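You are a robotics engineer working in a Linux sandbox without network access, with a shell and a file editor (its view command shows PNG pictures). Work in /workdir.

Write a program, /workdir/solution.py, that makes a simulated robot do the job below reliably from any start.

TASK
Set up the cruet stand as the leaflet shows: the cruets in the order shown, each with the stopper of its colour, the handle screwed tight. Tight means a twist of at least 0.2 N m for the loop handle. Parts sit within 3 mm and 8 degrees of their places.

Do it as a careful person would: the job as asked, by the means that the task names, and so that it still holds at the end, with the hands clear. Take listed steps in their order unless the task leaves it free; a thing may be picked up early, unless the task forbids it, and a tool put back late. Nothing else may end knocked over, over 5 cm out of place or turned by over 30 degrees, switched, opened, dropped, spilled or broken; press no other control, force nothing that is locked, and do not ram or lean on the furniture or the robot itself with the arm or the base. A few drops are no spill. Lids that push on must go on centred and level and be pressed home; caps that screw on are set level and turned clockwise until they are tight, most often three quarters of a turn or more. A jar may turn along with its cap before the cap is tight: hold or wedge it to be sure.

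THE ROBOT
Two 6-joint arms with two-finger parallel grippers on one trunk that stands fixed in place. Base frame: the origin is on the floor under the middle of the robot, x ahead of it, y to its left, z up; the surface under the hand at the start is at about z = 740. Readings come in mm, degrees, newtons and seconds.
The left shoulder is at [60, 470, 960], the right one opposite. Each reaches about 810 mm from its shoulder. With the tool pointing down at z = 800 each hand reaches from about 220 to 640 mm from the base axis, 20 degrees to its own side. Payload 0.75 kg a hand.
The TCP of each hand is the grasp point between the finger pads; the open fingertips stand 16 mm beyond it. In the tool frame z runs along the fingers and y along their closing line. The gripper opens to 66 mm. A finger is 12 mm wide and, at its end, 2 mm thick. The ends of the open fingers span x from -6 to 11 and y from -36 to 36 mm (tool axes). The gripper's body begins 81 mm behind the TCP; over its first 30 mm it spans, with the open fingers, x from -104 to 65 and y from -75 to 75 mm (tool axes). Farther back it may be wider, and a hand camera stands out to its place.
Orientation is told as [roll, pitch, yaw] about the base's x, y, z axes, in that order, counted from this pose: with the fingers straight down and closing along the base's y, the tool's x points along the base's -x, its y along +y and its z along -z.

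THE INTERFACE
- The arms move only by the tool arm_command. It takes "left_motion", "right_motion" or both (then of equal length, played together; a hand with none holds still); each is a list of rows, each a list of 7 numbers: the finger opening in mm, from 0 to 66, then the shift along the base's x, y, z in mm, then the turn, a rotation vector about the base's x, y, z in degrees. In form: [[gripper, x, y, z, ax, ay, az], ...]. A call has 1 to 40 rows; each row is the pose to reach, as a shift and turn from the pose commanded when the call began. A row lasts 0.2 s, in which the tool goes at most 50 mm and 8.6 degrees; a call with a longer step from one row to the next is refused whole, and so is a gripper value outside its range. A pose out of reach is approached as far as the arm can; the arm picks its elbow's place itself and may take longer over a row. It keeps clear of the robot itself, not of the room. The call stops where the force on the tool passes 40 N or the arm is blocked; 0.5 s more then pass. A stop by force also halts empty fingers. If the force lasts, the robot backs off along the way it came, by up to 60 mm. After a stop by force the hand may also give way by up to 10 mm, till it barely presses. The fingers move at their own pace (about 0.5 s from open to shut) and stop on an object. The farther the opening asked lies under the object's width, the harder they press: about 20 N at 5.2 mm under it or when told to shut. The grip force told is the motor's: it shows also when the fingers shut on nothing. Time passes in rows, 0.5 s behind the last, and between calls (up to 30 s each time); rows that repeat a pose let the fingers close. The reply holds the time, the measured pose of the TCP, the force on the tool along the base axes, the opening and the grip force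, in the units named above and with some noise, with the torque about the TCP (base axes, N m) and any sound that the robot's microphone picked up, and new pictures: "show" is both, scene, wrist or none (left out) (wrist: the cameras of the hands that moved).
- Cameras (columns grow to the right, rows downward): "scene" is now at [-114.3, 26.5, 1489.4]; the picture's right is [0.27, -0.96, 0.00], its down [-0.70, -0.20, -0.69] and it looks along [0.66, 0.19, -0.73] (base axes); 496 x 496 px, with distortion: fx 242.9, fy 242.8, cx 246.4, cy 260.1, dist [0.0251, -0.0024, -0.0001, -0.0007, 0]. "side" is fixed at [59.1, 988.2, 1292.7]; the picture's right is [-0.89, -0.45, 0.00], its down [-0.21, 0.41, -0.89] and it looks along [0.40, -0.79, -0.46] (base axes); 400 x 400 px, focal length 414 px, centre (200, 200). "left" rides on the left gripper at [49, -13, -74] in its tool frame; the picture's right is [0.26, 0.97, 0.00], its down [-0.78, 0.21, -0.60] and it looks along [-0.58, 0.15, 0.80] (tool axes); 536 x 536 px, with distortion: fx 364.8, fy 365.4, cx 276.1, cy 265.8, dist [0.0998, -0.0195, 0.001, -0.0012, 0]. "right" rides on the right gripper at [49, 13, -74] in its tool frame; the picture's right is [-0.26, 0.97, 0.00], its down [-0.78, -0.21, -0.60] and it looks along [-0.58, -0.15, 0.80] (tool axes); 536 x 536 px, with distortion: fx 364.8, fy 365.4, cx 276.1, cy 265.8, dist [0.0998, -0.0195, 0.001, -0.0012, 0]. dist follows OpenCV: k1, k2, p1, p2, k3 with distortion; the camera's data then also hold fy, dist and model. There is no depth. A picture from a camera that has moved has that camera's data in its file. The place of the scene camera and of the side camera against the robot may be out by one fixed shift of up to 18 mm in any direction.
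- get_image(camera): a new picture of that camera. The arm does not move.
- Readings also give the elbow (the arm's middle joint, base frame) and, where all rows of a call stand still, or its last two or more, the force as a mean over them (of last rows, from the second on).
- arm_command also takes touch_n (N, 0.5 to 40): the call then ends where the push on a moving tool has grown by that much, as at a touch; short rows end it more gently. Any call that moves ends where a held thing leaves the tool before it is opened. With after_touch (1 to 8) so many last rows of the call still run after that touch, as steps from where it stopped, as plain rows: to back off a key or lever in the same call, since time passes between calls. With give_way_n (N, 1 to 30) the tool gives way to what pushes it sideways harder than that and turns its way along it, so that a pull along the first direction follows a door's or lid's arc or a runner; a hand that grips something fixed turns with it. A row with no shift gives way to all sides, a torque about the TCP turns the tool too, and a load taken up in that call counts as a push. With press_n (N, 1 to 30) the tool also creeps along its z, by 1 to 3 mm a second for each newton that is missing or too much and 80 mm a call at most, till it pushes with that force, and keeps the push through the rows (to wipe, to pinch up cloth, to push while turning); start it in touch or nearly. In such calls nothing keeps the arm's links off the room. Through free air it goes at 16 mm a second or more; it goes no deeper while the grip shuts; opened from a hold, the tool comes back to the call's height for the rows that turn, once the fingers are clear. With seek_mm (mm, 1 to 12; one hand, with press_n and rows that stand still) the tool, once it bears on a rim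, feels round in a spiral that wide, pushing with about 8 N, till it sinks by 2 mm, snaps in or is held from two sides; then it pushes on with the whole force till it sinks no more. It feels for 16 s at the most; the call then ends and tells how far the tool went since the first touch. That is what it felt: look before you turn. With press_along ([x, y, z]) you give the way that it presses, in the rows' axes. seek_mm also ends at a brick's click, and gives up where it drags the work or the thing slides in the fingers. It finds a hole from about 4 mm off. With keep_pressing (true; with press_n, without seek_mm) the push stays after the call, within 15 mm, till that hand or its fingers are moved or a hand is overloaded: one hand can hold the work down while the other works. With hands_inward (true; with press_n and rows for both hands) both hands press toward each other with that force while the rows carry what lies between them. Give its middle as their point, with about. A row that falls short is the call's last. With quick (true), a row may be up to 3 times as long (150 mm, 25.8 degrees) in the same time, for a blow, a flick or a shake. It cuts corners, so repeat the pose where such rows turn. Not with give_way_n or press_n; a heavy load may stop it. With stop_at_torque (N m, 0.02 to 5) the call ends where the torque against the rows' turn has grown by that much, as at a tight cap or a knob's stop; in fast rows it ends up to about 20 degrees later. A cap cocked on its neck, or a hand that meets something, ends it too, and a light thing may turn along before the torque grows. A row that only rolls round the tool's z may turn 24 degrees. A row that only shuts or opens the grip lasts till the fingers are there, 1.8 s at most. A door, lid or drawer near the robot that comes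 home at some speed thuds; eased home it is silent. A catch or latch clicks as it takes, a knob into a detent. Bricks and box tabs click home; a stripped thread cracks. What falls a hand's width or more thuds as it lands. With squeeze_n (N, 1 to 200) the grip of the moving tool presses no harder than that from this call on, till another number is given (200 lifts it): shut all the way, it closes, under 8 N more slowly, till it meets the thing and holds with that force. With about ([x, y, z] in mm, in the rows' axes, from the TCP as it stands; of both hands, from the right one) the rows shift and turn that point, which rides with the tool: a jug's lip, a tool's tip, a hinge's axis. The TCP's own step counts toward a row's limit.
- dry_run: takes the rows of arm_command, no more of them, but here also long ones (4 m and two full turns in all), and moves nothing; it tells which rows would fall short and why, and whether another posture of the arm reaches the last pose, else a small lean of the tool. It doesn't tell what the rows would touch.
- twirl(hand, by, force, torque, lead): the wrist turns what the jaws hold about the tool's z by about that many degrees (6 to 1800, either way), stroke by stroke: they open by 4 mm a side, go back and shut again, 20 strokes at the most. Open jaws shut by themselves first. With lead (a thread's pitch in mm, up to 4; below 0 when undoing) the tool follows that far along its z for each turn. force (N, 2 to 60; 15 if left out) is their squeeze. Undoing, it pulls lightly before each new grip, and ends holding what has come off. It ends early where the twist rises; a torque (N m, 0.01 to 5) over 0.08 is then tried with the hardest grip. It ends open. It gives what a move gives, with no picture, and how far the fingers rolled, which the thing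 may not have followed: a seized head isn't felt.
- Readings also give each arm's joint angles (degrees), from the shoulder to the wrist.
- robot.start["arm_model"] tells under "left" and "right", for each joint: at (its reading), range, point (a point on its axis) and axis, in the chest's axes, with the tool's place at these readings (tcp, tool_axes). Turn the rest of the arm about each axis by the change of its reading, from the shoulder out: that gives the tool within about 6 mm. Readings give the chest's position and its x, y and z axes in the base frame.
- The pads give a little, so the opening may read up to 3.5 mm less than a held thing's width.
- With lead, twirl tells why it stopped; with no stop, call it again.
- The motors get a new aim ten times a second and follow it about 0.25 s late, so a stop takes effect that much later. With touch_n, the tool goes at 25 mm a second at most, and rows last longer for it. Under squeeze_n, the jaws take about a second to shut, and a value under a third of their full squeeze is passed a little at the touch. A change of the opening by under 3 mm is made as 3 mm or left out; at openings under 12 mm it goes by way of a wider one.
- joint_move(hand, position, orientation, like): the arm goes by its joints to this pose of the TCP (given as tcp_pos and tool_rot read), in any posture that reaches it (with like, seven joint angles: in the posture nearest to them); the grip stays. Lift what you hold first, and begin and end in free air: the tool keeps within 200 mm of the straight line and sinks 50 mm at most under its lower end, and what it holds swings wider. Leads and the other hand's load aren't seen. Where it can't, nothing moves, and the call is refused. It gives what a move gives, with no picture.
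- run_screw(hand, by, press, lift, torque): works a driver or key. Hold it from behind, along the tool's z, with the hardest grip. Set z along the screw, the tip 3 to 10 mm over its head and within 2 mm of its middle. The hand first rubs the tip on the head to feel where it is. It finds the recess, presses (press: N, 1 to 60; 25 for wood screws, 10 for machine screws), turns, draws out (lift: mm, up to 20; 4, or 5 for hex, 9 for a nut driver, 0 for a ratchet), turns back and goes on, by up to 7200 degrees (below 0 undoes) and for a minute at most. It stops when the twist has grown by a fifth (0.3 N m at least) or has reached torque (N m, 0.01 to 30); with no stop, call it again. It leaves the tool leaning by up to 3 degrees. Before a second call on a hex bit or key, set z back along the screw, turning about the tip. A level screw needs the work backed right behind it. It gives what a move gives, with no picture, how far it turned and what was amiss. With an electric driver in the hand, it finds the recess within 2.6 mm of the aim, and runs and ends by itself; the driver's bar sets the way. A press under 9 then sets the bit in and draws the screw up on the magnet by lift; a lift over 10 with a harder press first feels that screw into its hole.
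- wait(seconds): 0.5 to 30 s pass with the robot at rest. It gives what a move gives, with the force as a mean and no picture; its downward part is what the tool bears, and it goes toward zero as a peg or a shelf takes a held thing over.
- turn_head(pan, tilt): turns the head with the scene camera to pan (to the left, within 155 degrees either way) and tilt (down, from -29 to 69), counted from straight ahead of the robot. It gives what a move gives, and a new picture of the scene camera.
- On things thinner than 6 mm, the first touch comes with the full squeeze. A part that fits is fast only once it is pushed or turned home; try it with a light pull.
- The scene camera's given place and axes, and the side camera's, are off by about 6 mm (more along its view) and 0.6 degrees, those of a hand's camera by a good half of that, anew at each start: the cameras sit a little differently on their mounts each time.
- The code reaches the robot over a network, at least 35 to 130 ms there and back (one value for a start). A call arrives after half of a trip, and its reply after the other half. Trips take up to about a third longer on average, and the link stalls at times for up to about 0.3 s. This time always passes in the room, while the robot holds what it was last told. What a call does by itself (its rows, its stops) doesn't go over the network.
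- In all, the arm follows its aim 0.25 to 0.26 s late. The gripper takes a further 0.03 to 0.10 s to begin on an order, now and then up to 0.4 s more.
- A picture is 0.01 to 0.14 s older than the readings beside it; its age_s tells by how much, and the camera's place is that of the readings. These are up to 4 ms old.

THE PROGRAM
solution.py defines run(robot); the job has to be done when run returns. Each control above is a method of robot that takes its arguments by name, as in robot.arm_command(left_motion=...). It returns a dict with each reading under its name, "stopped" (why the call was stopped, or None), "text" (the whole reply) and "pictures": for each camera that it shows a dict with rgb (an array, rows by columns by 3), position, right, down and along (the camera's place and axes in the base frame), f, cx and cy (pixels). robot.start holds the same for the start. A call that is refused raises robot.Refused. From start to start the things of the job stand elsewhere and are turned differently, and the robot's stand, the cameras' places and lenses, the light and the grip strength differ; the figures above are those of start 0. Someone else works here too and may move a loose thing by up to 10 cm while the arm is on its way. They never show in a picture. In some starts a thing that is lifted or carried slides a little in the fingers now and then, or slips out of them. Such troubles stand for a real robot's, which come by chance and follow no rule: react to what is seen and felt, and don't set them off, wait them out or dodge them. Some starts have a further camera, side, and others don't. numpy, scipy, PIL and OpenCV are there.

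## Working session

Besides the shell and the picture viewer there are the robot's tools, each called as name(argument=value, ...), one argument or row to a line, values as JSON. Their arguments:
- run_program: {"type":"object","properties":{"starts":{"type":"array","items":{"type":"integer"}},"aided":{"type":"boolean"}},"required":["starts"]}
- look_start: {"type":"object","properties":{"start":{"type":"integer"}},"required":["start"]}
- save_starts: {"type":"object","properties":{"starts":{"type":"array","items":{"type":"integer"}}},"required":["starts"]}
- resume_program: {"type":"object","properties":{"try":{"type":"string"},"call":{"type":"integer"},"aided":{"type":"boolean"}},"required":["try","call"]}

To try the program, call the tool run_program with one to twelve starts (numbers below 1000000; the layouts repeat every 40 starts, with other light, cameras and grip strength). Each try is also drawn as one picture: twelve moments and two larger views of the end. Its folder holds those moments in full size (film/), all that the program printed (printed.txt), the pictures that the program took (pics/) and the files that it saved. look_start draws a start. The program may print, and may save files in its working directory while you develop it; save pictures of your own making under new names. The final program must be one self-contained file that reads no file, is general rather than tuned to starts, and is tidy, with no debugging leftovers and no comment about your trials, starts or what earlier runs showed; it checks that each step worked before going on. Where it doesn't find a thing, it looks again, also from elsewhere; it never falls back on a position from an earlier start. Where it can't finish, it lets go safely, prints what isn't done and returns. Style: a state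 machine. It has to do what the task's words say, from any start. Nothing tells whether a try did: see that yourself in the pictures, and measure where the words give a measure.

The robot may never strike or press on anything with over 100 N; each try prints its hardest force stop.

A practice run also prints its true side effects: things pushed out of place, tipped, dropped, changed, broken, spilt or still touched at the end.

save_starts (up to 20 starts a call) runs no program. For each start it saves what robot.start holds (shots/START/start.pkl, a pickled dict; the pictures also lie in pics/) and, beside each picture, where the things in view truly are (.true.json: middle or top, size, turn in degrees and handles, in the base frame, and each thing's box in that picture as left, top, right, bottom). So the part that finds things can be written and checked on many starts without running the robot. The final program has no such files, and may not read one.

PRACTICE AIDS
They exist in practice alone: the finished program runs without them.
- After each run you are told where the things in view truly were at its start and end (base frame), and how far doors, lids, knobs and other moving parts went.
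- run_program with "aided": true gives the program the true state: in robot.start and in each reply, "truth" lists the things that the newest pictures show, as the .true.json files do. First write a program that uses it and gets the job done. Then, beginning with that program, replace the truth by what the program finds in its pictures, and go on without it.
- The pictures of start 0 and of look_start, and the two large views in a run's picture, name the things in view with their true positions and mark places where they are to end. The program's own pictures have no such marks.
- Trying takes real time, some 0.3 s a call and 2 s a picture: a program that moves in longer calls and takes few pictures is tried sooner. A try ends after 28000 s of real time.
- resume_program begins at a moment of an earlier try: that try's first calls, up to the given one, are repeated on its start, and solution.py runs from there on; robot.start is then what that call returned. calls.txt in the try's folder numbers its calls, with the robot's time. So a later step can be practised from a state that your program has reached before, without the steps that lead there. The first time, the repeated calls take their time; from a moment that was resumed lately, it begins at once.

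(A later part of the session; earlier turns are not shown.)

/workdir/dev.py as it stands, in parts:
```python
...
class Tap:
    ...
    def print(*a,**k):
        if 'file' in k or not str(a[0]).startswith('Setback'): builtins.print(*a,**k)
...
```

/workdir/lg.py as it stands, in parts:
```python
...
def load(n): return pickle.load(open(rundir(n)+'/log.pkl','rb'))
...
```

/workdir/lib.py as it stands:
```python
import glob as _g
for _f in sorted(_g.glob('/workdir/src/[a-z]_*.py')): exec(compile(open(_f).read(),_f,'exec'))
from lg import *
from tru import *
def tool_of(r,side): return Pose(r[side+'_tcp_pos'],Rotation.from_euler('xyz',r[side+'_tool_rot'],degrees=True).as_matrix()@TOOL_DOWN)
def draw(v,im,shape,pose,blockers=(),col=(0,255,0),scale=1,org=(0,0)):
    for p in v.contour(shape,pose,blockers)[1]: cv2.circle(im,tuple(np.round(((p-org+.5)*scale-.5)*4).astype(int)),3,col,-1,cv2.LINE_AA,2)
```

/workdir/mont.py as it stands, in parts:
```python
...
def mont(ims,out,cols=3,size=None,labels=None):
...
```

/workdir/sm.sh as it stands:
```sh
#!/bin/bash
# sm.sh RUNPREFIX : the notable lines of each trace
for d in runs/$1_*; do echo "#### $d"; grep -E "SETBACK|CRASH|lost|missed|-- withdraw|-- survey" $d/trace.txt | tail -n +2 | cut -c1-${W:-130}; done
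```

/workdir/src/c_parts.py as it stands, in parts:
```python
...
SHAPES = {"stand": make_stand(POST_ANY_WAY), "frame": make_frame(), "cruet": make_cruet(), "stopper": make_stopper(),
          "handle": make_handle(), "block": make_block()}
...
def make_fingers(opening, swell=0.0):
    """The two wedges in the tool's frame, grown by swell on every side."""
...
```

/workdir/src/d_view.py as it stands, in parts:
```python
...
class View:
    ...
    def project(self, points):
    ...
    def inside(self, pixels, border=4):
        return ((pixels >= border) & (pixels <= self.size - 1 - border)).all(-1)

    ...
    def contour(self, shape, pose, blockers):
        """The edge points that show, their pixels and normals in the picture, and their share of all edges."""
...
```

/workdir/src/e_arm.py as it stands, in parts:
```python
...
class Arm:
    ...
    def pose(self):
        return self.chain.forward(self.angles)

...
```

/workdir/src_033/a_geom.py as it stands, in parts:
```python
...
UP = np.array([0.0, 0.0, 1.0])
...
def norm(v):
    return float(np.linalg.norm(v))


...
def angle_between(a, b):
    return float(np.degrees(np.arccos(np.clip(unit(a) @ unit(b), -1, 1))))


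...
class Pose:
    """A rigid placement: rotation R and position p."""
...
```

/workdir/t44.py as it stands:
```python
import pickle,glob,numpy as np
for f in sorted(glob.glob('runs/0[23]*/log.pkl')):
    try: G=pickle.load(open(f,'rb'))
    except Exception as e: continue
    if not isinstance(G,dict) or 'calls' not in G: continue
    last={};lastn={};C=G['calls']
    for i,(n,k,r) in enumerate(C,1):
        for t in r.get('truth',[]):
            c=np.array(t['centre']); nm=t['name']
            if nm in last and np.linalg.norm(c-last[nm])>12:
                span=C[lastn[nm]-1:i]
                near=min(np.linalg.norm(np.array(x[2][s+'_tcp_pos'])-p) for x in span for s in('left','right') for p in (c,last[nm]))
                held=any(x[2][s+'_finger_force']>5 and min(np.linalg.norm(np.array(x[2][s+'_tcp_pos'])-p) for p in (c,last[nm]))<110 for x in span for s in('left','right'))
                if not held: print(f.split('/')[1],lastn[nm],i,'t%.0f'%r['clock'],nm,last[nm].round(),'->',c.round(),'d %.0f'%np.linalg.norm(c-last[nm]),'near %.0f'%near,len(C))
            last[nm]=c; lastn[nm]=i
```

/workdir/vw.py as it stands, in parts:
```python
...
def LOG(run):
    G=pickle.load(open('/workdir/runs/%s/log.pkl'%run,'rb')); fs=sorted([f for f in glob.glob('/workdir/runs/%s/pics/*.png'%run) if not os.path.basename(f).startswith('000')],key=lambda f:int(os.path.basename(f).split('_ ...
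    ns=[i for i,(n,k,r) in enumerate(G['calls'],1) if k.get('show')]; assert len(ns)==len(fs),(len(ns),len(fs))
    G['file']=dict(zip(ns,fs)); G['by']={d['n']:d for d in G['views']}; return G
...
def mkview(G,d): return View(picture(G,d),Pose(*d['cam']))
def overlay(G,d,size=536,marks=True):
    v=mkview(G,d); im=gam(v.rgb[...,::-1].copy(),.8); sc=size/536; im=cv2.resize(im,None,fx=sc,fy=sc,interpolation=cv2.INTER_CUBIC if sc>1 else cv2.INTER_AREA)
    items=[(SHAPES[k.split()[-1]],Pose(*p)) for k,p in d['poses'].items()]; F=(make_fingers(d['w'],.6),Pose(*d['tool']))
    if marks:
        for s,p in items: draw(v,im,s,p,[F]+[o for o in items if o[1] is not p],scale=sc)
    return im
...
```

run_program(
  starts=[16,18,19,20,21,22,23,24,25,26,27,28],
  aided=true,
)

```text
start 16: the program ran to its end; ended at 1078 s after 635 calls; force stops 0; side effects: none; picture: runs/034_start16/film.png
truly, at the start (base frame, mm): cruet stand middle [499.0, 70.0, 778.0], turned 30.0 degrees; ring frame middle [338.0, 310.0, 751.0], turned -119.0 degrees; pink cruet middle [579.0, -114.0, 785.0], turned 125.0 degrees; pink stopper middle [273.0, -71.0, 759.0], turned -59.0 degrees; green cruet middle [540.0, 258.0, 785.0], turned -19.0 degrees; green stopper middle [343.0, 7.0, 759.0], turned 0.0 degrees; yellow cruet middle [545.0, -247.0, 785.0], turned -52.0 degrees; yellow stopper middle [457.0, -230.0, 759.0], turned 14.0 degrees; blue cruet middle [489.0, -167.0, 785.0], turned 128.0 degrees; blue stopper middle [413.0, -97.0, 759.0], turned 111.0 degrees; loop handle middle [297.0, 128.0, 749.0], turned -19.0 degrees; medium tree tier middle [360.0, -600.0, 769.0], turned -79.0 degrees; pointed tree top middle [510.0, -600.0, 771.0], turned -79.0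 degrees; drilled stopper block middle [345.0, -125.0, 752.0], turned -90.0 degrees; large tree tier middle [450.0, -440.0, 770.0], turned -79.0 degrees
truly, at the end (base frame, mm): cruet stand middle [417.0, 73.0, 778.0], turned 29.0 degrees; ring frame middle [417.0, 74.0, 793.0], turned 119.0 degrees; pink cruet middle [372.0, 86.0, 801.0], turned 140.0 degrees; pink stopper middle [372.0, 86.0, 851.0], turned -47.0 degrees; green cruet middle [404.0, 28.0, 801.0], turned -84.0 degrees; green stopper middle [404.0, 28.0, 851.0], turned -91.0 degrees; yellow cruet middle [462.0, 60.0, 801.0], turned -79.0 degrees; yellow stopper middle [463.0, 60.0, 851.0], turned 88.0 degrees; blue cruet middle [431.0, 118.0, 801.0], turned -160.0 degrees; blue stopper middle [431.0, 119.0, 851.0], turned 43.0 degrees; loop handle middle [417.0, 73.0, 855.0], turned 137.0 degrees; large tree tier middle [450.0, -440.0, 770.0], turned -79.0 degrees; medium tree tier middle [360.0, -600.0, 769.0], turned -79.0 degrees; pointed tree top middle [510.0, -600.0, 771.0], turned -79.0 degrees; tree leaflet middle [724.0, -531.0, 873.0], turned -90.0 degrees; cruet leaflet middle [724.0, 329.0, 873.0], turned -90.0 degrees
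The cruet stand is set up.
calls 635 pics 140 clock 1078 real 1253 moves 18 surveys 2

start 18: the program ran to its end; ended at 993 s after 570 calls; force stops 0; side effects: none; picture: runs/034_start18/film.png
truly, at the start (base frame, mm): cruet stand middle [461.0, -5.0, 778.0], turned 74.0 degrees; ring frame middle [467.0, 229.0, 751.0], turned 98.0 degrees; pink cruet middle [461.0, -352.0, 785.0], turned -43.0 degrees; pink stopper middle [283.0, -335.0, 759.0], turned -122.0 degrees; green cruet middle [417.0, -250.0, 785.0], turned 68.0 degrees; green stopper middle [334.0, 25.0, 759.0], turned -89.0 degrees; yellow cruet middle [375.0, -398.0, 785.0], turned 128.0 degrees; yellow stopper middle [468.0, -160.0, 759.0], turned 134.0 degrees; blue cruet middle [559.0, -260.0, 785.0], turned -130.0 degrees; blue stopper middle [552.0, -188.0, 759.0], turned -9.0 degrees; loop handle middle [315.0, 196.0, 749.0], turned -83.0 degrees; drilled stopper block middle [345.0, -225.0, 752.0], turned -90.0 degrees; large tree tier middle [450.0, -540.0, 770.0], turned -79.0 degrees; cruet leaflet middle [724.0, 229.0, 873.0], turned -90.0 degrees
truly, at the end (base frame, mm): cruet stand middle [433.0, 60.0, 778.0], turned 74.0 degrees; ring frame middle [433.0, 60.0, 793.0], turned 165.0 degrees; pink cruet middle [410.0, 100.0, 801.0], turned 63.0 degrees; pink stopper middle [410.0, 100.0, 851.0], turned -152.0 degrees; green cruet middle [392.0, 37.0, 801.0], turned 156.0 degrees; green stopper middle [392.0, 37.0, 851.0], turned -150.0 degrees; yellow cruet middle [456.0, 20.0, 801.0], turned -97.0 degrees; yellow stopper middle [456.0, 20.0, 851.0], turned -75.0 degrees; blue cruet middle [473.0, 83.0, 801.0], turned -24.0 degrees; blue stopper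 middle [473.0, 84.0, 851.0], turned 80.0 degrees; loop handle middle [433.0, 60.0, 855.0], turned 179.0 degrees; large tree tier middle [450.0, -540.0, 770.0], turned -79.0 degrees; drilled stopper block middle [345.0, -225.0, 752.0], turned -90.0 degrees; medium tree tier middle [360.0, -700.0, 769.0], turned -79.0 degrees; pointed tree top middle [510.0, -700.0, 771.0], turned -79.0 degrees; cruet leaflet middle [724.0, 229.0, 873.0], turned -90.0 degrees
The cruet stand is set up.
calls 570 pics 125 clock 993 real 1192 moves 16 surveys 1

start 19: the program ran to its end; ended at 1114 s after 625 calls; force stops 0; side effects: none; picture: runs/034_start19/film.png
truly, at the start (base frame, mm): cruet stand middle [509.0, 243.0, 778.0], turned 36.0 degrees; ring frame middle [490.0, 466.0, 751.0], turned 157.0 degrees; pink cruet middle [445.0, -111.0, 785.0], turned 5.0 degrees; pink stopper middle [375.0, 312.0, 759.0], turned -1.0 degrees; green cruet middle [508.0, 17.0, 785.0], turned 164.0 degrees; green stopper middle [396.0, -179.0, 759.0], turned -24.0 degrees; yellow cruet middle [546.0, 91.0, 785.0], turned 108.0 degrees; yellow stopper middle [349.0, -205.0, 759.0], turned -75.0 degrees; blue cruet middle [448.0, -25.0, 785.0], turned -84.0 degrees; blue stopper middle [345.0, 240.0, 759.0], turned -89.0 degrees; loop handle middle [343.0, 151.0, 749.0], turned 51.0 degrees; drilled stopper block middle [345.0, -25.0, 752.0], turned -90.0 degrees; large tree tier middle [450.0, -340.0, 770.0], turned -79.0 degrees; candelabra leaflet middle [726.0, 1.0, 873.0], turned 90.0 degrees
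truly, at the end (base frame, mm): cruet stand middle [509.0, 243.0, 778.0], turned 36.0 degrees; ring frame middle [509.0, 243.0, 793.0], turned 34.0 degrees; pink cruet middle [463.0, 252.0, 801.0], turned 97.0 degrees; pink stopper middle [463.0, 252.0, 851.0], turned 90.0 degrees; green cruet middle [500.0, 198.0, 801.0], turned -121.0 degrees; green stopper middle [500.0, 197.0, 851.0], turned 17.0 degrees; yellow cruet middle [556.0, 234.0, 801.0], turned 124.0 degrees; yellow stopper middle [556.0, 234.0, 851.0], turned 5.0 degrees; blue cruet middle [518.0, 289.0, 801.0], turned 20.0 degrees; blue stopper middle [519.0, 288.0, 851.0], turned 32.0 degrees; loop handle middle [509.0, 243.0, 855.0], turned -158.0 degrees; medium tree tier middle [360.0, -500.0, 769.0], turned -79.0 degrees; large tree tier middle [450.0, -340.0, 770.0], turned -79.0 degrees; pointed tree top middle [510.0, -500.0, 771.0], turned -79.0 degrees; tree leaflet middle [724.0, -431.0, 873.0], turned -90.0 degrees; cruet leaflet middle [724.0, 429.0, 873.0], turned -90.0 degrees
The cruet stand is set up.
calls 625 pics 150 clock 1114 real 1315 moves 19 surveys 2

start 20: the program ran to its end; ended at 1198 s after 673 calls; force stops 1, the hardest at 40 N; side effects: none; picture: runs/034_start20/film.png
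truly, at the start (base frame, mm): cruet stand middle [425.0, 84.0, 778.0], turned -162.0 degrees; ring frame middle [486.0, 283.0, 751.0], turned 60.0 degrees; pink cruet middle [578.0, -238.0, 785.0], turned -6.0 degrees; pink stopper middle [386.0, -378.0, 759.0], turned 54.0 degrees; green cruet middle [440.0, -108.0, 785.0], turned 171.0 degrees; green stopper middle [432.0, -411.0, 759.0], turned 144.0 degrees; yellow cruet middle [569.0, -95.0, 785.0], turned 63.0 degrees; yellow stopper middle [297.0, -192.0, 759.0], turned 33.0 degrees; blue cruet middle [474.0, -227.0, 785.0], turned 133.0 degrees; blue stopper middle [289.0, 7.0, 759.0], turned 14.0 degrees; loop handle middle [324.0, -80.0, 749.0], turned 59.0 degrees; drilled stopper block middle [345.0, -225.0, 752.0], turned -90.0 degrees; large tree tier middle [450.0, -540.0, 770.0], turned -79.0 degrees
truly, at the end (base frame, mm): cruet stand middle [425.0, 84.0, 778.0], turned -162.0 degrees; ring frame middle [425.0, 84.0, 793.0], turned -72.0 degrees; pink cruet middle [383.0, 106.0, 801.0], turned 53.0 degrees; pink stopper middle [384.0, 106.0, 851.0], turned 175.0 degrees; green cruet middle [403.0, 42.0, 801.0], turned 110.0 degrees; green stopper middle [403.0, 42.0, 851.0], turned -75.0 degrees; yellow cruet middle [467.0, 63.0, 801.0], turned 67.0 degrees; yellow stopper middle [466.0, 63.0, 851.0], turned -73.0 degrees; blue cruet middle [447.0, 125.0, 801.0], turned 44.0 degrees; blue stopper middle [447.0, 125.0, 851.0], turned -31.0 degrees; loop handle middle [425.0, 84.0, 855.0], turned 165.0 degrees; large tree tier middle [450.0, -540.0, 770.0], turned -79.0 degrees; drilled stopper block middle [345.0, -225.0, 752.0], turned -90.0 degrees; medium tree tier middle [360.0, -700.0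, 769.0], turned -79.0 degrees; pointed tree top middle [510.0, -700.0, 771.0], turned -79.0 degrees; cruet leaflet middle [724.0, 229.0, 873.0], turned -90.0 degrees
The cruet stand is set up.
calls 673 pics 150 clock 1198 real 1376 moves 19 surveys 2

start 21: the program ran to its end; ended at 1056 s after 611 calls; force stops 0; side effects: none; picture: runs/034_start21/film.png
truly, at the start (base frame, mm): cruet stand middle [487.0, 90.0, 778.0], turned -90.0 degrees; ring frame middle [533.0, 288.0, 751.0], turned -170.0 degrees; pink cruet middle [482.0, -319.0, 785.0], turned -155.0 degrees; pink stopper middle [355.0, -39.0, 759.0], turned 52.0 degrees; green cruet middle [476.0, -130.0, 785.0], turned 26.0 degrees; green stopper middle [389.0, -286.0, 759.0], turned 149.0 degrees; yellow cruet middle [623.0, -97.0, 785.0], turned 23.0 degrees; yellow stopper middle [555.0, -178.0, 759.0], turned 107.0 degrees; blue cruet middle [494.0, -58.0, 785.0], turned -155.0 degrees; blue stopper middle [339.0, 6.0, 759.0], turned 171.0 degrees; loop handle middle [379.0, 238.0, 749.0], turned -143.0 degrees; drilled stopper block middle [395.0, -175.0, 752.0], turned -90.0 degrees; cruet leaflet middle [774.0, 279.0, 873.0], turned -90.0 degrees
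truly, at the end (base frame, mm): cruet stand middle [423.0, 90.0, 778.0], turned -88.0 degrees; ring frame middle [423.0, 90.0, 793.0], turned -178.0 degrees; pink cruet middle [389.0, 122.0, 801.0], turned -158.0 degrees; pink stopper middle [390.0, 122.0, 851.0], turned -22.0 degrees; green cruet middle [391.0, 56.0, 801.0], turned 8.0 degrees; green stopper middle [391.0, 56.0, 851.0], turned 14.0 degrees; yellow cruet middle [458.0, 58.0, 801.0], turned 52.0 degrees; yellow stopper middle [457.0, 58.0, 851.0], turned 97.0 degrees; blue cruet middle [456.0, 124.0, 801.0], turned -81.0 degrees; blue stopper middle [455.0, 124.0, 851.0], turned 152.0 degrees; loop handle middle [423.0, 90.0, 855.0], turned 168.0 degrees; large tree tier middle [500.0, -490.0, 770.0], turned -79.0 degrees; medium tree tier middle [410.0, -650.0, 769.0], turned -79.0 degrees; drilled stopper block middle [395.0, -175.0, 752.0], turned -90.0 degrees; pointed tree top middle [560.0, -650.0, 771.0], turned -79.0 degrees
The cruet stand is set up.
calls 611 pics 143 clock 1056 real 1248 moves 19 surveys 2

start 22: the program ran to its end; ended at 915 s after 529 calls; force stops 0; side effects: none; picture: runs/034_start22/film.png
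truly, at the start (base frame, mm): cruet stand middle [337.0, 134.0, 778.0], turned -1.0 degrees; ring frame middle [493.0, 305.0, 751.0], turned 97.0 degrees; pink cruet middle [432.0, -76.0, 785.0], turned 60.0 degrees; pink stopper middle [439.0, -171.0, 759.0], turned -18.0 degrees; green cruet middle [481.0, -268.0, 785.0], turned 102.0 degrees; green stopper middle [489.0, 52.0, 759.0], turned 133.0 degrees; yellow cruet middle [340.0, -299.0, 785.0], turned 84.0 degrees; yellow stopper middle [513.0, 102.0, 759.0], turned 90.0 degrees; blue cruet middle [500.0, -205.0, 785.0], turned -68.0 degrees; blue stopper middle [400.0, 18.0, 759.0], turned -132.0 degrees; loop handle middle [327.0, 261.0, 749.0], turned -87.0 degrees; drilled stopper block middle [345.0, -125.0, 752.0], turned -90.0 degrees; large tree tier middle [450.0, -440.0, 770.0], turned -79.0 degrees; candelabra leaflet middle [726.0, -99.0, 873.0], turned 90.0 degrees
truly, at the end (base frame, mm): cruet stand middle [336.0, 134.0, 778.0], turned -2.0 degrees; ring frame middle [336.0, 134.0, 793.0], turned -3.0 degrees; pink cruet middle [305.0, 169.0, 801.0], turned 131.0 degrees; pink stopper middle [305.0, 169.0, 851.0], turned 88.0 degrees; green cruet middle [302.0, 102.0, 801.0], turned -140.0 degrees; green stopper middle [302.0, 102.0, 851.0], turned -151.0 degrees; yellow cruet middle [368.0, 98.0, 801.0], turned 66.0 degrees; yellow stopper middle [367.0, 99.0, 851.0], turned 44.0 degrees; blue cruet middle [371.0, 165.0, 801.0], turned 56.0 degrees; blue stopper middle [371.0, 165.0, 851.0], turned 106.0 degrees; loop handle middle [336.0, 134.0, 855.0], turned 180.0 degrees; large tree tier middle [450.0, -440.0, 770.0], turned -79.0 degrees; medium tree tier middle [360.0, -600.0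, 769.0], turned -79.0 degrees; pointed tree top middle [510.0, -600.0, 771.0], turned -79.0 degrees; tree leaflet middle [723.0, -531.0, 873.0], turned -90.0 degrees; cruet leaflet middle [724.0, 329.0, 873.0], turned -90.0 degrees
The cruet stand is set up.
calls 529 pics 122 clock 915 real 1143 moves 15 surveys 1

start 23: the program ran to its end; ended at 990 s after 545 calls; force stops 1, the hardest at 42 N; side effects: none; picture: runs/034_start23/film.png
truly, at the start (base frame, mm): cruet stand middle [355.0, 75.0, 778.0], turned -88.0 degrees; ring frame middle [486.0, 342.0, 751.0], turned 29.0 degrees; pink cruet middle [513.0, -260.0, 785.0], turned 21.0 degrees; pink stopper middle [419.0, -69.0, 759.0], turned -135.0 degrees; green cruet middle [476.0, 191.0, 785.0], turned -140.0 degrees; green stopper middle [472.0, -168.0, 759.0], turned -83.0 degrees; yellow cruet middle [486.0, -76.0, 785.0], turned -27.0 degrees; yellow stopper middle [547.0, 159.0, 759.0], turned -20.0 degrees; blue cruet middle [518.0, 94.0, 785.0], turned 26.0 degrees; blue stopper middle [274.0, -144.0, 759.0], turned -167.0 degrees; loop handle middle [310.0, 224.0, 749.0], turned -52.0 degrees; drilled stopper block middle [345.0, -125.0, 752.0], turned -90.0 degrees; cruet leaflet middle [724.0, 329.0, 873.0], turned -90.0 degrees
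truly, at the end (base frame, mm): cruet stand middle [355.0, 76.0, 778.0], turned -88.0 degrees; ring frame middle [355.0, 76.0, 793.0], turned -2.0 degrees; pink cruet middle [323.0, 110.0, 801.0], turned 152.0 degrees; pink stopper middle [323.0, 110.0, 851.0], turned -180.0 degrees; green cruet middle [321.0, 44.0, 801.0], turned -171.0 degrees; green stopper middle [321.0, 44.0, 851.0], turned 165.0 degrees; yellow cruet middle [387.0, 41.0, 801.0], turned 65.0 degrees; yellow stopper middle [387.0, 41.0, 851.0], turned -36.0 degrees; blue cruet middle [389.0, 108.0, 801.0], turned -25.0 degrees; blue stopper middle [389.0, 108.0, 851.0], turned -93.0 degrees; loop handle middle [355.0, 76.0, 855.0], turned 166.0 degrees; large tree tier middle [450.0, -440.0, 770.0], turned -79.0 degrees; medium tree tier middle [360.0, -600.0, 769.0], turned -79.0 degrees; pointed tree top middle [510.0, -600.0, 771.0], turned -79.0 degrees; drilled stopper block middle [345.0, -125.0, 752.0], turned -90.0 degrees; tree leaflet middle [723.0, -531.0, 873.0], turned -90.0 degrees
The cruet stand is set up.
calls 545 pics 128 clock 990 real 1177 moves 17 surveys 1

start 24: the program ran to its end; ended at 1085 s after 597 calls; force stops 0; side effects: none; picture: runs/034_start24/film.png
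truly, at the start (base frame, mm): cruet stand middle [358.0, 135.0, 778.0], turned -178.0 degrees; ring frame middle [506.0, 293.0, 751.0], turned 8.0 degrees; pink cruet middle [471.0, -34.0, 785.0], turned 92.0 degrees; pink stopper middle [410.0, 19.0, 759.0], turned 72.0 degrees; green cruet middle [565.0, -67.0, 785.0], turned 4.0 degrees; green stopper middle [477.0, -170.0, 759.0], turned 69.0 degrees; yellow cruet middle [456.0, -254.0, 785.0], turned 99.0 degrees; yellow stopper middle [578.0, 133.0, 759.0], turned -128.0 degrees; blue cruet middle [549.0, -164.0, 785.0], turned -55.0 degrees; blue stopper middle [549.0, -278.0, 759.0], turned -9.0 degrees; loop handle middle [339.0, 273.0, 749.0], turned -79.0 degrees; drilled stopper block middle [345.0, -125.0, 752.0], turned -90.0 degrees; large tree tier middle [450.0, -440.0, 770.0], turned -79.0 degrees; candelabra leaflet middle [726.0, -99.0, 873.0], turned 90.0 degrees
truly, at the end (base frame, mm): cruet stand middle [358.0, 135.0, 778.0], turned -178.0 degrees; ring frame middle [358.0, 135.0, 793.0], turned -89.0 degrees; pink cruet middle [324.0, 168.0, 801.0], turned 170.0 degrees; pink stopper middle [324.0, 168.0, 851.0], turned -46.0 degrees; green cruet middle [326.0, 102.0, 801.0], turned 70.0 degrees; green stopper middle [327.0, 102.0, 851.0], turned 175.0 degrees; yellow cruet middle [392.0, 103.0, 801.0], turned -122.0 degrees; yellow stopper middle [392.0, 103.0, 851.0], turned -129.0 degrees; blue cruet middle [390.0, 169.0, 801.0], turned 38.0 degrees; blue stopper middle [390.0, 169.0, 851.0], turned -157.0 degrees; loop handle middle [358.0, 135.0, 855.0], turned -178.0 degrees; large tree tier middle [450.0, -440.0, 770.0], turned -79.0 degrees; medium tree tier middle [360.0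, -600.0, 769.0], turned -79.0 degrees; pointed tree top middle [510.0, -600.0, 771.0], turned -79.0 degrees; drilled stopper block middle [345.0, -125.0, 752.0], turned -90.0 degrees; tree leaflet middle [723.0, -531.0, 873.0], turned -90.0 degrees
The cruet stand is set up.
calls 597 pics 136 clock 1085 real 1225 moves 17 surveys 2

start 25: the program ran to its end; ended at 995 s after 549 calls; force stops 0; side effects: none; picture: runs/034_start25/film.png
truly, at the start (base frame, mm): cruet stand middle [484.0, 71.0, 778.0], turned -83.0 degrees; ring frame middle [531.0, 233.0, 751.0], turned -7.0 degrees; pink cruet middle [464.0, -329.0, 785.0], turned 68.0 degrees; pink stopper middle [456.0, -238.0, 759.0], turned 47.0 degrees; green cruet middle [512.0, -90.0, 785.0], turned -115.0 degrees; green stopper middle [559.0, -362.0, 759.0], turned -11.0 degrees; yellow cruet middle [323.0, -143.0, 785.0], turned -83.0 degrees; yellow stopper middle [401.0, -359.0, 759.0], turned -36.0 degrees; blue cruet middle [358.0, -37.0, 785.0], turned -167.0 degrees; blue stopper middle [560.0, -248.0, 759.0], turned -139.0 degrees; loop handle middle [331.0, 250.0, 748.0], turned -104.0 degrees; drilled stopper block middle [395.0, -175.0, 752.0], turned -90.0 degrees
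truly, at the end (base frame, mm): cruet stand middle [418.0, 99.0, 778.0], turned -82.0 degrees; ring frame middle [418.0, 99.0, 793.0], turned 8.0 degrees; pink cruet middle [381.0, 127.0, 801.0], turned 68.0 degrees; pink stopper middle [381.0, 127.0, 851.0], turned -28.0 degrees; green cruet middle [389.0, 61.0, 801.0], turned -170.0 degrees; green stopper middle [390.0, 61.0, 851.0], turned 82.0 degrees; yellow cruet middle [455.0, 71.0, 801.0], turned -113.0 degrees; yellow stopper middle [455.0, 71.0, 851.0], turned 100.0 degrees; blue cruet middle [447.0, 136.0, 801.0], turned -108.0 degrees; blue stopper middle [447.0, 136.0, 851.0], turned 132.0 degrees; loop handle middle [418.0, 99.0, 855.0], turned 163.0 degrees; large tree tier middle [500.0, -490.0, 770.0], turned -79.0 degrees; medium tree tier middle [410.0, -650.0, 769.0], turned -79.0 degrees; pointed tree top middle [560.0, -650.0, 771.0], turned -79.0 degrees; drilled stopper block middle [395.0, -175.0, 752.0], turned -90.0 degrees
The cruet stand is set up.
calls 549 pics 131 clock 995 real 1197 moves 16 surveys 1

start 26: the program ran to its end; ended at 1140 s after 694 calls; force stops 0; side effects: none; picture: runs/034_start26/film.png
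truly, at the start (base frame, mm): cruet stand middle [501.0, 60.0, 778.0], turned -109.0 degrees; ring frame middle [498.0, 271.0, 751.0], turned -68.0 degrees; pink cruet middle [627.0, -107.0, 785.0], turned 51.0 degrees; pink stopper middle [612.0, -372.0, 759.0], turned -111.0 degrees; green cruet middle [543.0, -115.0, 785.0], turned -80.0 degrees; green stopper middle [417.0, -100.0, 759.0], turned -7.0 degrees; yellow cruet middle [559.0, -253.0, 785.0], turned 93.0 degrees; yellow stopper middle [371.0, -401.0, 759.0], turned 149.0 degrees; blue cruet middle [494.0, -195.0, 785.0], turned -98.0 degrees; blue stopper middle [561.0, -378.0, 759.0], turned 100.0 degrees; loop handle middle [323.0, -68.0, 746.0], turned 55.0 degrees; drilled stopper block middle [395.0, -225.0, 752.0], turned -90.0 degrees
truly, at the end (base frame, mm): cruet stand middle [426.0, 107.0, 778.0], turned -109.0 degrees; ring frame middle [426.0, 107.0, 793.0], turned -108.0 degrees; pink cruet middle [404.0, 149.0, 801.0], turned 122.0 degrees; pink stopper middle [404.0, 150.0, 851.0], turned -6.0 degrees; green cruet middle [385.0, 86.0, 801.0], turned -1.0 degrees; green stopper middle [385.0, 86.0, 851.0], turned -49.0 degrees; yellow cruet middle [447.0, 65.0, 801.0], turned 81.0 degrees; yellow stopper middle [447.0, 65.0, 851.0], turned -65.0 degrees; blue cruet middle [467.0, 128.0, 801.0], turned -92.0 degrees; blue stopper middle [467.0, 128.0, 851.0], turned 87.0 degrees; loop handle middle [323.0, -68.0, 746.0], turned 55.0 degrees; large tree tier middle [500.0, -540.0, 770.0], turned -79.0 degrees; drilled stopper block middle [395.0, -225.0, 752.0], turned -90.0 degrees; medium tree tier middle [410.0, -700.0, 769.0], turned -79.0 degrees; pointed tree top middle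 [560.0, -700.0, 771.0], turned -79.0 degrees
No way to go on was found; looking again.
No way to go on was found; looking again.
No way to go on was found; looking again.
No way to go on was found; looking again.
No way to go on was found; looking again.
No way to go on was found; looking again.
No way to go on was found; looking again.
No way to go on was found; looking again.
No way to go on was found; looking again.
No way to go on was found; looking again.
No way to go on was found; looking again.
No way to go on was found; looking again.
Not done: the handle is not in its place; the handle is not tight
calls 694 pics 213 clock 1140 real 1219 moves 25 surveys 12

start 27: the program ran to its end; ended at 1262 s after 751 calls; force stops 0; side effects: none; picture: runs/034_start27/film.png
truly, at the start (base frame, mm): cruet stand middle [522.0, 6.0, 778.0], turned 92.0 degrees; ring frame middle [500.0, 304.0, 751.0], turned 138.0 degrees; pink cruet middle [386.0, -66.0, 785.0], turned 24.0 degrees; pink stopper middle [356.0, 113.0, 759.0], turned 67.0 degrees; green cruet middle [376.0, 11.0, 785.0], turned 96.0 degrees; green stopper middle [452.0, -414.0, 759.0], turned 16.0 degrees; yellow cruet middle [557.0, -141.0, 785.0], turned 68.0 degrees; yellow stopper middle [283.0, -208.0, 759.0], turned -151.0 degrees; blue cruet middle [492.0, -333.0, 785.0], turned -28.0 degrees; blue stopper middle [344.0, -374.0, 759.0], turned -8.0 degrees; loop handle middle [452.0, 153.0, 749.0], turned 27.0 degrees; drilled stopper block middle [345.0, -225.0, 752.0], turned -90.0 degrees; cruet leaflet middle [724.0, 229.0, 873.0], turned -90.0 degrees
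truly, at the end (base frame, mm): cruet stand middle [475.0, 127.0, 778.0], turned 91.0 degrees; ring frame middle [475.0, 127.0, 793.0], turned 89.0 degrees; pink cruet middle [442.0, 160.0, 801.0], turned -8.0 degrees; pink stopper middle [442.0, 160.0, 851.0], turned -9.0 degrees; green cruet middle [441.0, 94.0, 801.0], turned 100.0 degrees; green stopper middle [441.0, 94.0, 851.0], turned 161.0 degrees; yellow cruet middle [507.0, 93.0, 801.0], turned 159.0 degrees; yellow stopper middle [507.0, 93.0, 851.0], turned -2.0 degrees; blue cruet middle [508.0, 159.0, 801.0], turned 46.0 degrees; blue stopper middle [508.0, 159.0, 851.0], turned 19.0 degrees; loop handle middle [475.0, 127.0, 855.0], turned 173.0 degrees; large tree tier middle [450.0, -540.0, 770.0], turned -79.0 degrees; drilled stopper block middle [345.0, -225.0, 752.0], turned -90.0 degrees; medium tree tier middle [360.0, -700.0, 769.0], turned -79.0 degrees; pointed tree top middle [510.0, -700.0, 771.0], turned -79.0 degrees; cruet leaflet middle [724.0, 229.0, 873.0], turned -90.0 degrees
The cruet stand is set up.
calls 751 pics 167 clock 1262 real 1444 moves 21 surveys 2

start 28: the program ran to its end; ended at 1068 s after 581 calls; force stops 0; side effects: none; picture: runs/034_start28/film.png
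truly, at the start (base frame, mm): cruet stand middle [493.0, 135.0, 778.0], turned -94.0 degrees; ring frame middle [355.0, 345.0, 751.0], turned -74.0 degrees; pink cruet middle [276.0, -225.0, 785.0], turned 158.0 degrees; pink stopper middle [444.0, -131.0, 759.0], turned 140.0 degrees; green cruet middle [346.0, 97.0, 785.0], turned 56.0 degrees; green stopper middle [434.0, -294.0, 759.0], turned -32.0 degrees; yellow cruet middle [532.0, -28.0, 785.0], turned -105.0 degrees; yellow stopper middle [376.0, -304.0, 759.0], turned 89.0 degrees; blue cruet middle [513.0, -206.0, 785.0], turned -110.0 degrees; blue stopper middle [376.0, 22.0, 759.0], turned -172.0 degrees; loop handle middle [305.0, 194.0, 749.0], turned -59.0 degrees; drilled stopper block middle [345.0, -125.0, 752.0], turned -90.0 degrees; large tree tier middle [450.0, -440.0, 770.0], turned -79.0 degrees; candelabra leaflet middle [726.0, -99.0, 873.0], turned 90.0 degrees
truly, at the end (base frame, mm): cruet stand middle [493.0, 136.0, 778.0], turned -94.0 degrees; ring frame middle [493.0, 136.0, 793.0], turned 83.0 degrees; pink cruet middle [465.0, 172.0, 801.0], turned 153.0 degrees; pink stopper middle [465.0, 172.0, 851.0], turned 82.0 degrees; green cruet middle [456.0, 107.0, 801.0], turned 69.0 degrees; green stopper middle [456.0, 107.0, 851.0], turned 132.0 degrees; yellow cruet middle [522.0, 99.0, 801.0], turned -162.0 degrees; yellow stopper middle [522.0, 99.0, 851.0], turned 74.0 degrees; blue cruet middle [529.0, 165.0, 801.0], turned -109.0 degrees; blue stopper middle [530.0, 165.0, 851.0], turned 114.0 degrees; loop handle middle [493.0, 136.0, 855.0], turned -3.0 degrees; large tree tier middle [450.0, -440.0, 770.0], turned -79.0 degrees; medium tree tier middle [360.0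, -600.0, 769.0], turned -79.0 degrees; pointed tree top middle [510.0, -600.0, 771.0], turned -79.0 degrees; tree leaflet middle [723.0, -531.0, 873.0], turned -90.0 degrees; cruet leaflet middle [724.0, 329.0, 873.0], turned -90.0 degrees
The cruet stand is set up.
calls 581 pics 133 clock 1068 real 1265 moves 17 surveys 1
```

```bash
cd /workdir && W=150 ./sm.sh 034; grep -h "stance" runs/034_*/trace.txt | cut -c1-120
```

```text
#### runs/034_start16
42/13 -- withdraw T[499, 70] y30 t0 z740
90/29    missed all 0.12 272
90/29    lost stand
90/29 !! SETBACK the stand is not where it was
106/32 -- survey 
#### runs/034_start18
278/69    missed yellow stopper (0.04 1.00 False [-1.5 -5.1  0.3 -0.   0.2 -0.5])
278/69 -- withdraw T[498, -203] y-146 t90 z738
417/100    missed pink stopper (0.09 0.78 False [ 0.3  0.3 -0.2 -0.   0.   0. ])
473/112 !! SETBACK the handle did not go home
#### runs/034_start19
286/78    missed green stopper (-0.00 1.00 False [ 0.1  0.9 -0.7 -0.2  0.   0.1])
286/78    lost green stopper
286/78 -- withdraw T[399, -53] y-15 t90 z738
287/78 -- survey 
484/121 !! SETBACK the yellow stopper did not go home
#### runs/034_start20
125/36 !! SETBACK the right arm was stopped: stopped in row 5 (right hand): the held thi
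130/37 -- survey 
#### runs/034_start21
353/83    missed yellow stopper (0.01 0.99 False [-1.8  0.7  0.4 -0.   0.4  0.1])
353/83 -- withdraw T[614, -115] y129 t76 z731
372/88    missed all 0.20 103
372/88    lost stand
381/89 -- survey 
#### runs/034_start22
#### runs/034_start23
252/66 -- withdraw T[547, 159] y-20 t0 z740
335/84    missed green stopper (0.00 1.00 False [-0.8 -1.2 -0.2 -0.2  0.1 -0. ])
335/84 -- withdraw T[534, -225] y81 t90 z737
#### runs/034_start24
450/101 !! SETBACK the left arm was stopped: stopped in row 4 (left hand): the held thing
455/102 -- survey 
#### runs/034_start25
471/116 !! SETBACK the handle did not go home
#### runs/034_start26
465/103 -- survey 
486/113 -- survey 
507/123 -- survey 
528/133 -- survey 
548/143 -- survey 
569/153 -- survey 
590/163 -- survey 
610/173 -- survey 
631/183 -- survey 
652/193 -- survey 
672/203 -- survey 
693/213 -- survey 
#### runs/034_start27
96/29 !! SETBACK the left arm was stopped: stopped in row 4 (left hand): the held thing
101/30 -- survey 
248/67 -- withdraw T[557, -141] y68 t0 z740
385/94 !! SETBACK the blue cruet did not go home
641/150 !! SETBACK the handle did not go home
669/154 !! SETBACK the handle did not go home
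#### runs/034_start28
239/63 -- withdraw T[376, 22] y-172 t0 z740
411/100 !! SETBACK the yellow stopper did not go home
```

```bash
cd /workdir && grep -E "handle|MOVE" runs/034_start26/trace.txt | cut -c1-160 | tail -20; python3 slips.py 034 | cut -c1-200; python3 t44.py | grep ^034 | cut -c1-150
```

```text
23/10    find handle (0.72 [281.4 -46.1 753.8] True)
23/10 == MOVE stand left 20 345 cost 1.40 from [504.6  59.9 780. ]  to [426.7 104.8 740. ] False T[501, 60] y-109 t0 z740
53/19 == MOVE frame left 15 0 cost 3.98 from [501.9 269.8 750. ]  to None None T[498, 271] y-68 t0 z740
88/27 == MOVE green cruet right 30 0 cost 2.45 from [ 546.2 -114.7  790. ]  to None None T[543, -115] y-80 t0 z740
127/35 == MOVE pink cruet right 48 0 cost 7.83 from [ 629.5 -105.6  790. ]  to None None T[627, -107] y51 t0 z740
174/43 == MOVE blue cruet right 20 75 cost 8.92 from [ 497.6 -193.6  790. ]  to [472. -32. 740.] False T[494, -195] y-98 t0 z740
197/49 == MOVE blue cruet left 30 285 cost 2.40 from [473.2 -31.7 790. ]  to None None T[469, -32] y-127 t0 z740
237/57 == MOVE yellow cruet right 30 75 cost 3.67 from [ 563.3 -251.4  790. ]  to None None T[559, -253] y93 t0 z740
284/65 == MOVE green stopper right 28 105 cost 5.76 from [420.6 -99.4 760. ]  to None None T[417, -100] y-7 t0 z740
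320/73 == MOVE blue stopper right 15 330 cost 9.90 from [ 565.7 -376.1  760. ]  to [368.  -4. 740.] False T[561, -378] y100 t0 z740
345/79 == MOVE blue stopper left 15 345 cost 3.39 from [368.7  -2.8 760. ]  to None None T[364, -3] y162 t0 z740
389/87 == MOVE yellow stopper right 38 285 cost 6.14 from [ 376.  -399.8  760. ]  to None None T[371, -401] y149 t0 z740
427/95 == MOVE pink stopper right 46 315 cost 8.92 from [ 618.1 -370.2  760. ]  to None None T[612, -372] y-111 t0 z740
034_start20 124 yellow cruet since grip 2.3-4.4 row 5  of 6 tcp [ 570. -114.  859.] [ 570. -112.  918.] x [-0.8  0.  -0.6] z [ 0.6 -0.  -0.8] F 28.2
      ([567, -95, 820], 0) ([592, -40, 759], 90) ([592, -40, 759], 90) ([592, -40, 759], 90) ([592, -40, 759], 90)
034_start24 449 loop handle since grip 0.0-2.2 row 4  of 4 tcp [349. 282. 758.] [345. 282. 795.] x [0.9 0.2 0.4] z [ 0.4  0.1 -0.9] F 29.1
      ([339, 273, 749], 96) ([358, 276, 749], 96) ([358, 276, 749], 96) ([358, 276, 749], 96) ([358, 276, 749], 96)
034_start27 95 ring frame since grip 2.1-8.2 row 4  of 6 tcp [493. 304. 796.] [491. 303. 844.] x [-0.6 -0.7 -0.2] z [ 0.2  0.1 -1. ] F 31.8
      ([495, 306, 786], 1) ([494, 306, 751], 0) ([494, 306, 751], 0) ([494, 306, 751], 0) ([494, 306, 751], 0)
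034_start16 76 77 t140 cruet stand [432. 125. 778.] -> [417.  73. 778.] d 54 near 106 635
034_start18 276 277 t460 yellow stopper [ 468. -160.  759.] -> [ 499. -204.  751.] d 54 near 58 570
034_start19 284 285 t491 green stopper [421.  26. 759.] -> [400. -50. 756.] d 79 near 56 625
034_start21 351 352 t547 yellow stopper [ 555. -178.  759.] -> [ 600. -130.  750.] d 66 near 58 611
034_start21 352 353 t548 yellow stopper [ 600. -130.  750.] -> [ 614. -115.  750.] d 21 near 94 611
034_start23 333 334 t558 green stopper [ 472. -168.  759.] -> [ 518. -199.  752.] d 56 near 57 545
034_start23 334 335 t559 green stopper [ 518. -199.  752.] -> [ 534. -225.  751.] d 31 near 80 545
```

```bash
cd /workdir && python3 - <<'E'
from vw import *
G=LOG('034_start26')
print([ (t['name'],t['centre'],t['yaw'],t['tilt'],t['foot_top_z']) for t in G['calls'][470][2]['truth'] if 'handle' in t['name']])
ds=[d for d in G['views'] if 465<=d['n']<=507 and 'handle' in d['poses']]
print(ds[-1]['poses']['handle'][0],Pose(*ds[-1]['poses']['handle'])([0,0,50]),angle_between(Pose(*ds[-1]['poses']['handle']).axis,UP),Pose(*ds[-1]['poses']['handle']).R.round(2))
ims=[]
for d in G['views']:
    if 'handle' not in d['poses']: continue
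    v=mkview(G,d); P=Pose(*d['poses']['handle']); c=v.project(P([0,0,50])); 
    if v.inside(c,70) and v.contour(SHAPES['handle'],P,[(make_fingers(d['w']),Pose(*d['tool']))])[3]>.9: ims.append((norm(P.p-v.pose.p),d,c))
ims.sort(key=lambda x:x[0]); out=[]
for _,d,c in ims[:3]:
    for mk in(0,1):
        im=overlay(G,d,1072,mk); x,y=(c*2).astype(int); im=np.pad(im,((220,220),(220,220),(0,0)))[y:y+440,x:x+440]; out.append(im)
mont(out,'v/a.jpg',3,None,['%d'%d['n'] for _,d,c in ims[:3] for _ in(0,1)])
E
for s in 20 23; do python3 - <<E
import pickle
G=pickle.load(open('/workdir/runs/034_start$s/log.pkl','rb'))
for i,(n,k,r) in enumerate(G['calls'],1):
    if r['stopped'] and ('force on' in r['stopped'] or 'block' in r['stopped']): print($s,i,n,r['stopped'][:200])
E
done
```

```text
[('loop handle', [323.0, -68.0, 746.0], 55.0, 91, [731.0, 761.0])]
[286.   -38.34 747.1 ] [327.35 -66.28 744.01] 93.53933261614311 [[-0.07  0.56  0.83]
 [ 0.    0.83 -0.56]
 [-1.   -0.04 -0.06]]
20 56 arm_command stopped in row 6 (left hand): the force on the tool changed by as much as was asked; the commanded pose now lies on the row's line, as far along as the tool got
20 58 arm_command stopped in row 10 (left hand): the force on the tool changed by as much as was asked; the commanded pose now lies on the row's line, as far along as the tool got
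20 94 arm_command stopped in row 4 (right hand): the force on the tool changed by as much as was asked; the commanded pose now lies on the row's line, as far along as the tool got
20 96 arm_command stopped in row 10 (right hand): the force on the tool changed by as much as was asked; the commanded pose now lies on the row's line, as far along as the tool got
20 170 arm_command stopped in row 6 (right hand): the force on the tool changed by as much as was asked; the commanded pose now lies on the row's line, as far along as the tool got
20 255 arm_command stopped in row 12 (left hand): the force on the tool changed by as much as was asked; the commanded pose now lies on the row's line, as far along as the tool got
20 320 arm_command stopped in row 12 (left hand): the force on the tool changed by as much as was asked; the commanded pose now lies on the row's line, as far along as the tool got
20 364 arm_command stopped in row 14 (right hand): the force on the tool changed by as much as was asked; the commanded pose now lies on the row's line, as far along as the tool got
20 395 arm_command stopped in row 6 (left hand): the force on the tool changed by as much as was asked; the commanded pose now lies on the row's line, as far along as the tool got
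20 397 arm_command stopped in row 3 (left hand): the force on the tool changed by as much as was asked; the commanded pose now lies on the row's line, as far along as the tool got
20 427 arm_command stopped in row 4 (right hand): the force on the tool changed by as much as was asked; the commanded pose now lies on the row's line, as far along as the tool got
20 467 arm_command stopped in row 7 (right hand): the force on the tool changed by as much as was asked; the commanded pose now lies on the row's line, as far along as the tool got
20 501 arm_command stopped in row 4 (right hand): the force on the tool changed by as much as was asked; the commanded pose now lies on the row's line, as far along as the tool got
20 503 arm_command stopped in row 2 (right hand): the force on the tool changed by as much as was asked; the commanded pose now lies on the row's line, as far along as the tool got
20 539 arm_command stopped in row 6 (left hand): the force on the tool changed by as much as was asked; the commanded pose now lies on the row's line, as far along as the tool got
20 542 arm_command stopped in row 2 (left hand): the force on the tool passed its limit at 40 N (the readings are from after the stop); the commanded pose is now the measured one
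20 602 arm_command stopped in row 4 (left hand): the force on the tool changed by as much as was asked; the commanded pose now lies on the row's line, as far along as the tool got
20 605 arm_command stopped in row 2 (left hand): the force on the tool changed by as much as was asked; the commanded pose now lies on the row's line, as far along as the tool got
23 63 arm_command stopped in row 13 (left hand): the force on the tool changed by as much as was asked; the commanded pose now lies on the row's line, as far along as the tool got
23 92 arm_command stopped in row 13 (left hand): the force on the tool changed by as much as was asked; the commanded pose now lies on the row's line, as far along as the tool got
23 127 arm_command stopped in row 12 (left hand): the force on the tool changed by as much as was asked; the commanded pose now lies on the row's line, as far along as the tool got
23 159 arm_command stopped in row 9 (right hand): the force on the tool changed by as much as was asked; the commanded pose now lies on the row's line, as far along as the tool got
23 194 arm_command stopped in row 5 (right hand): the force on the tool changed by as much as was asked; the commanded pose now lies on the row's line, as far along as the tool got
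23 196 arm_command stopped in row 13 (right hand): the force on the tool changed by as much as was asked; the commanded pose now lies on the row's line, as far along as the tool got
23 224 arm_command stopped in row 6 (right hand): the force on the tool changed by as much as was asked; the commanded pose now lies on the row's line, as far along as the tool got
23 292 arm_command stopped in row 6 (left hand): the force on the tool changed by as much as was asked; the commanded pose now lies on the row's line, as far along as the tool got
23 322 arm_command stopped in row 5 (left hand): the force on the tool changed by as much as was asked; the commanded pose now lies on the row's line, as far along as the tool got
23 362 arm_command stopped in row 6 (right hand): the force on the tool changed by as much as was asked; the commanded pose now lies on the row's line, as far along as the tool got
23 424 arm_command stopped in row 5 (left hand): the force on the tool changed by as much as was asked; the commanded pose now lies on the row's line, as far along as the tool got
23 427 arm_command stopped in row 2 (left hand): the force on the tool passed its limit at 42 N (the readings are from after the stop); the commanded pose is now the measured one
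23 482 arm_command stopped in row 6 (left hand): the force on the tool changed by as much as was asked; the commanded pose now lies on the row's line, as far along as the tool got
23 484 arm_command stopped in row 3 (left hand): the force on the tool changed by as much as was asked; the commanded pose now lies on the row's line, as far along as the tool got
```

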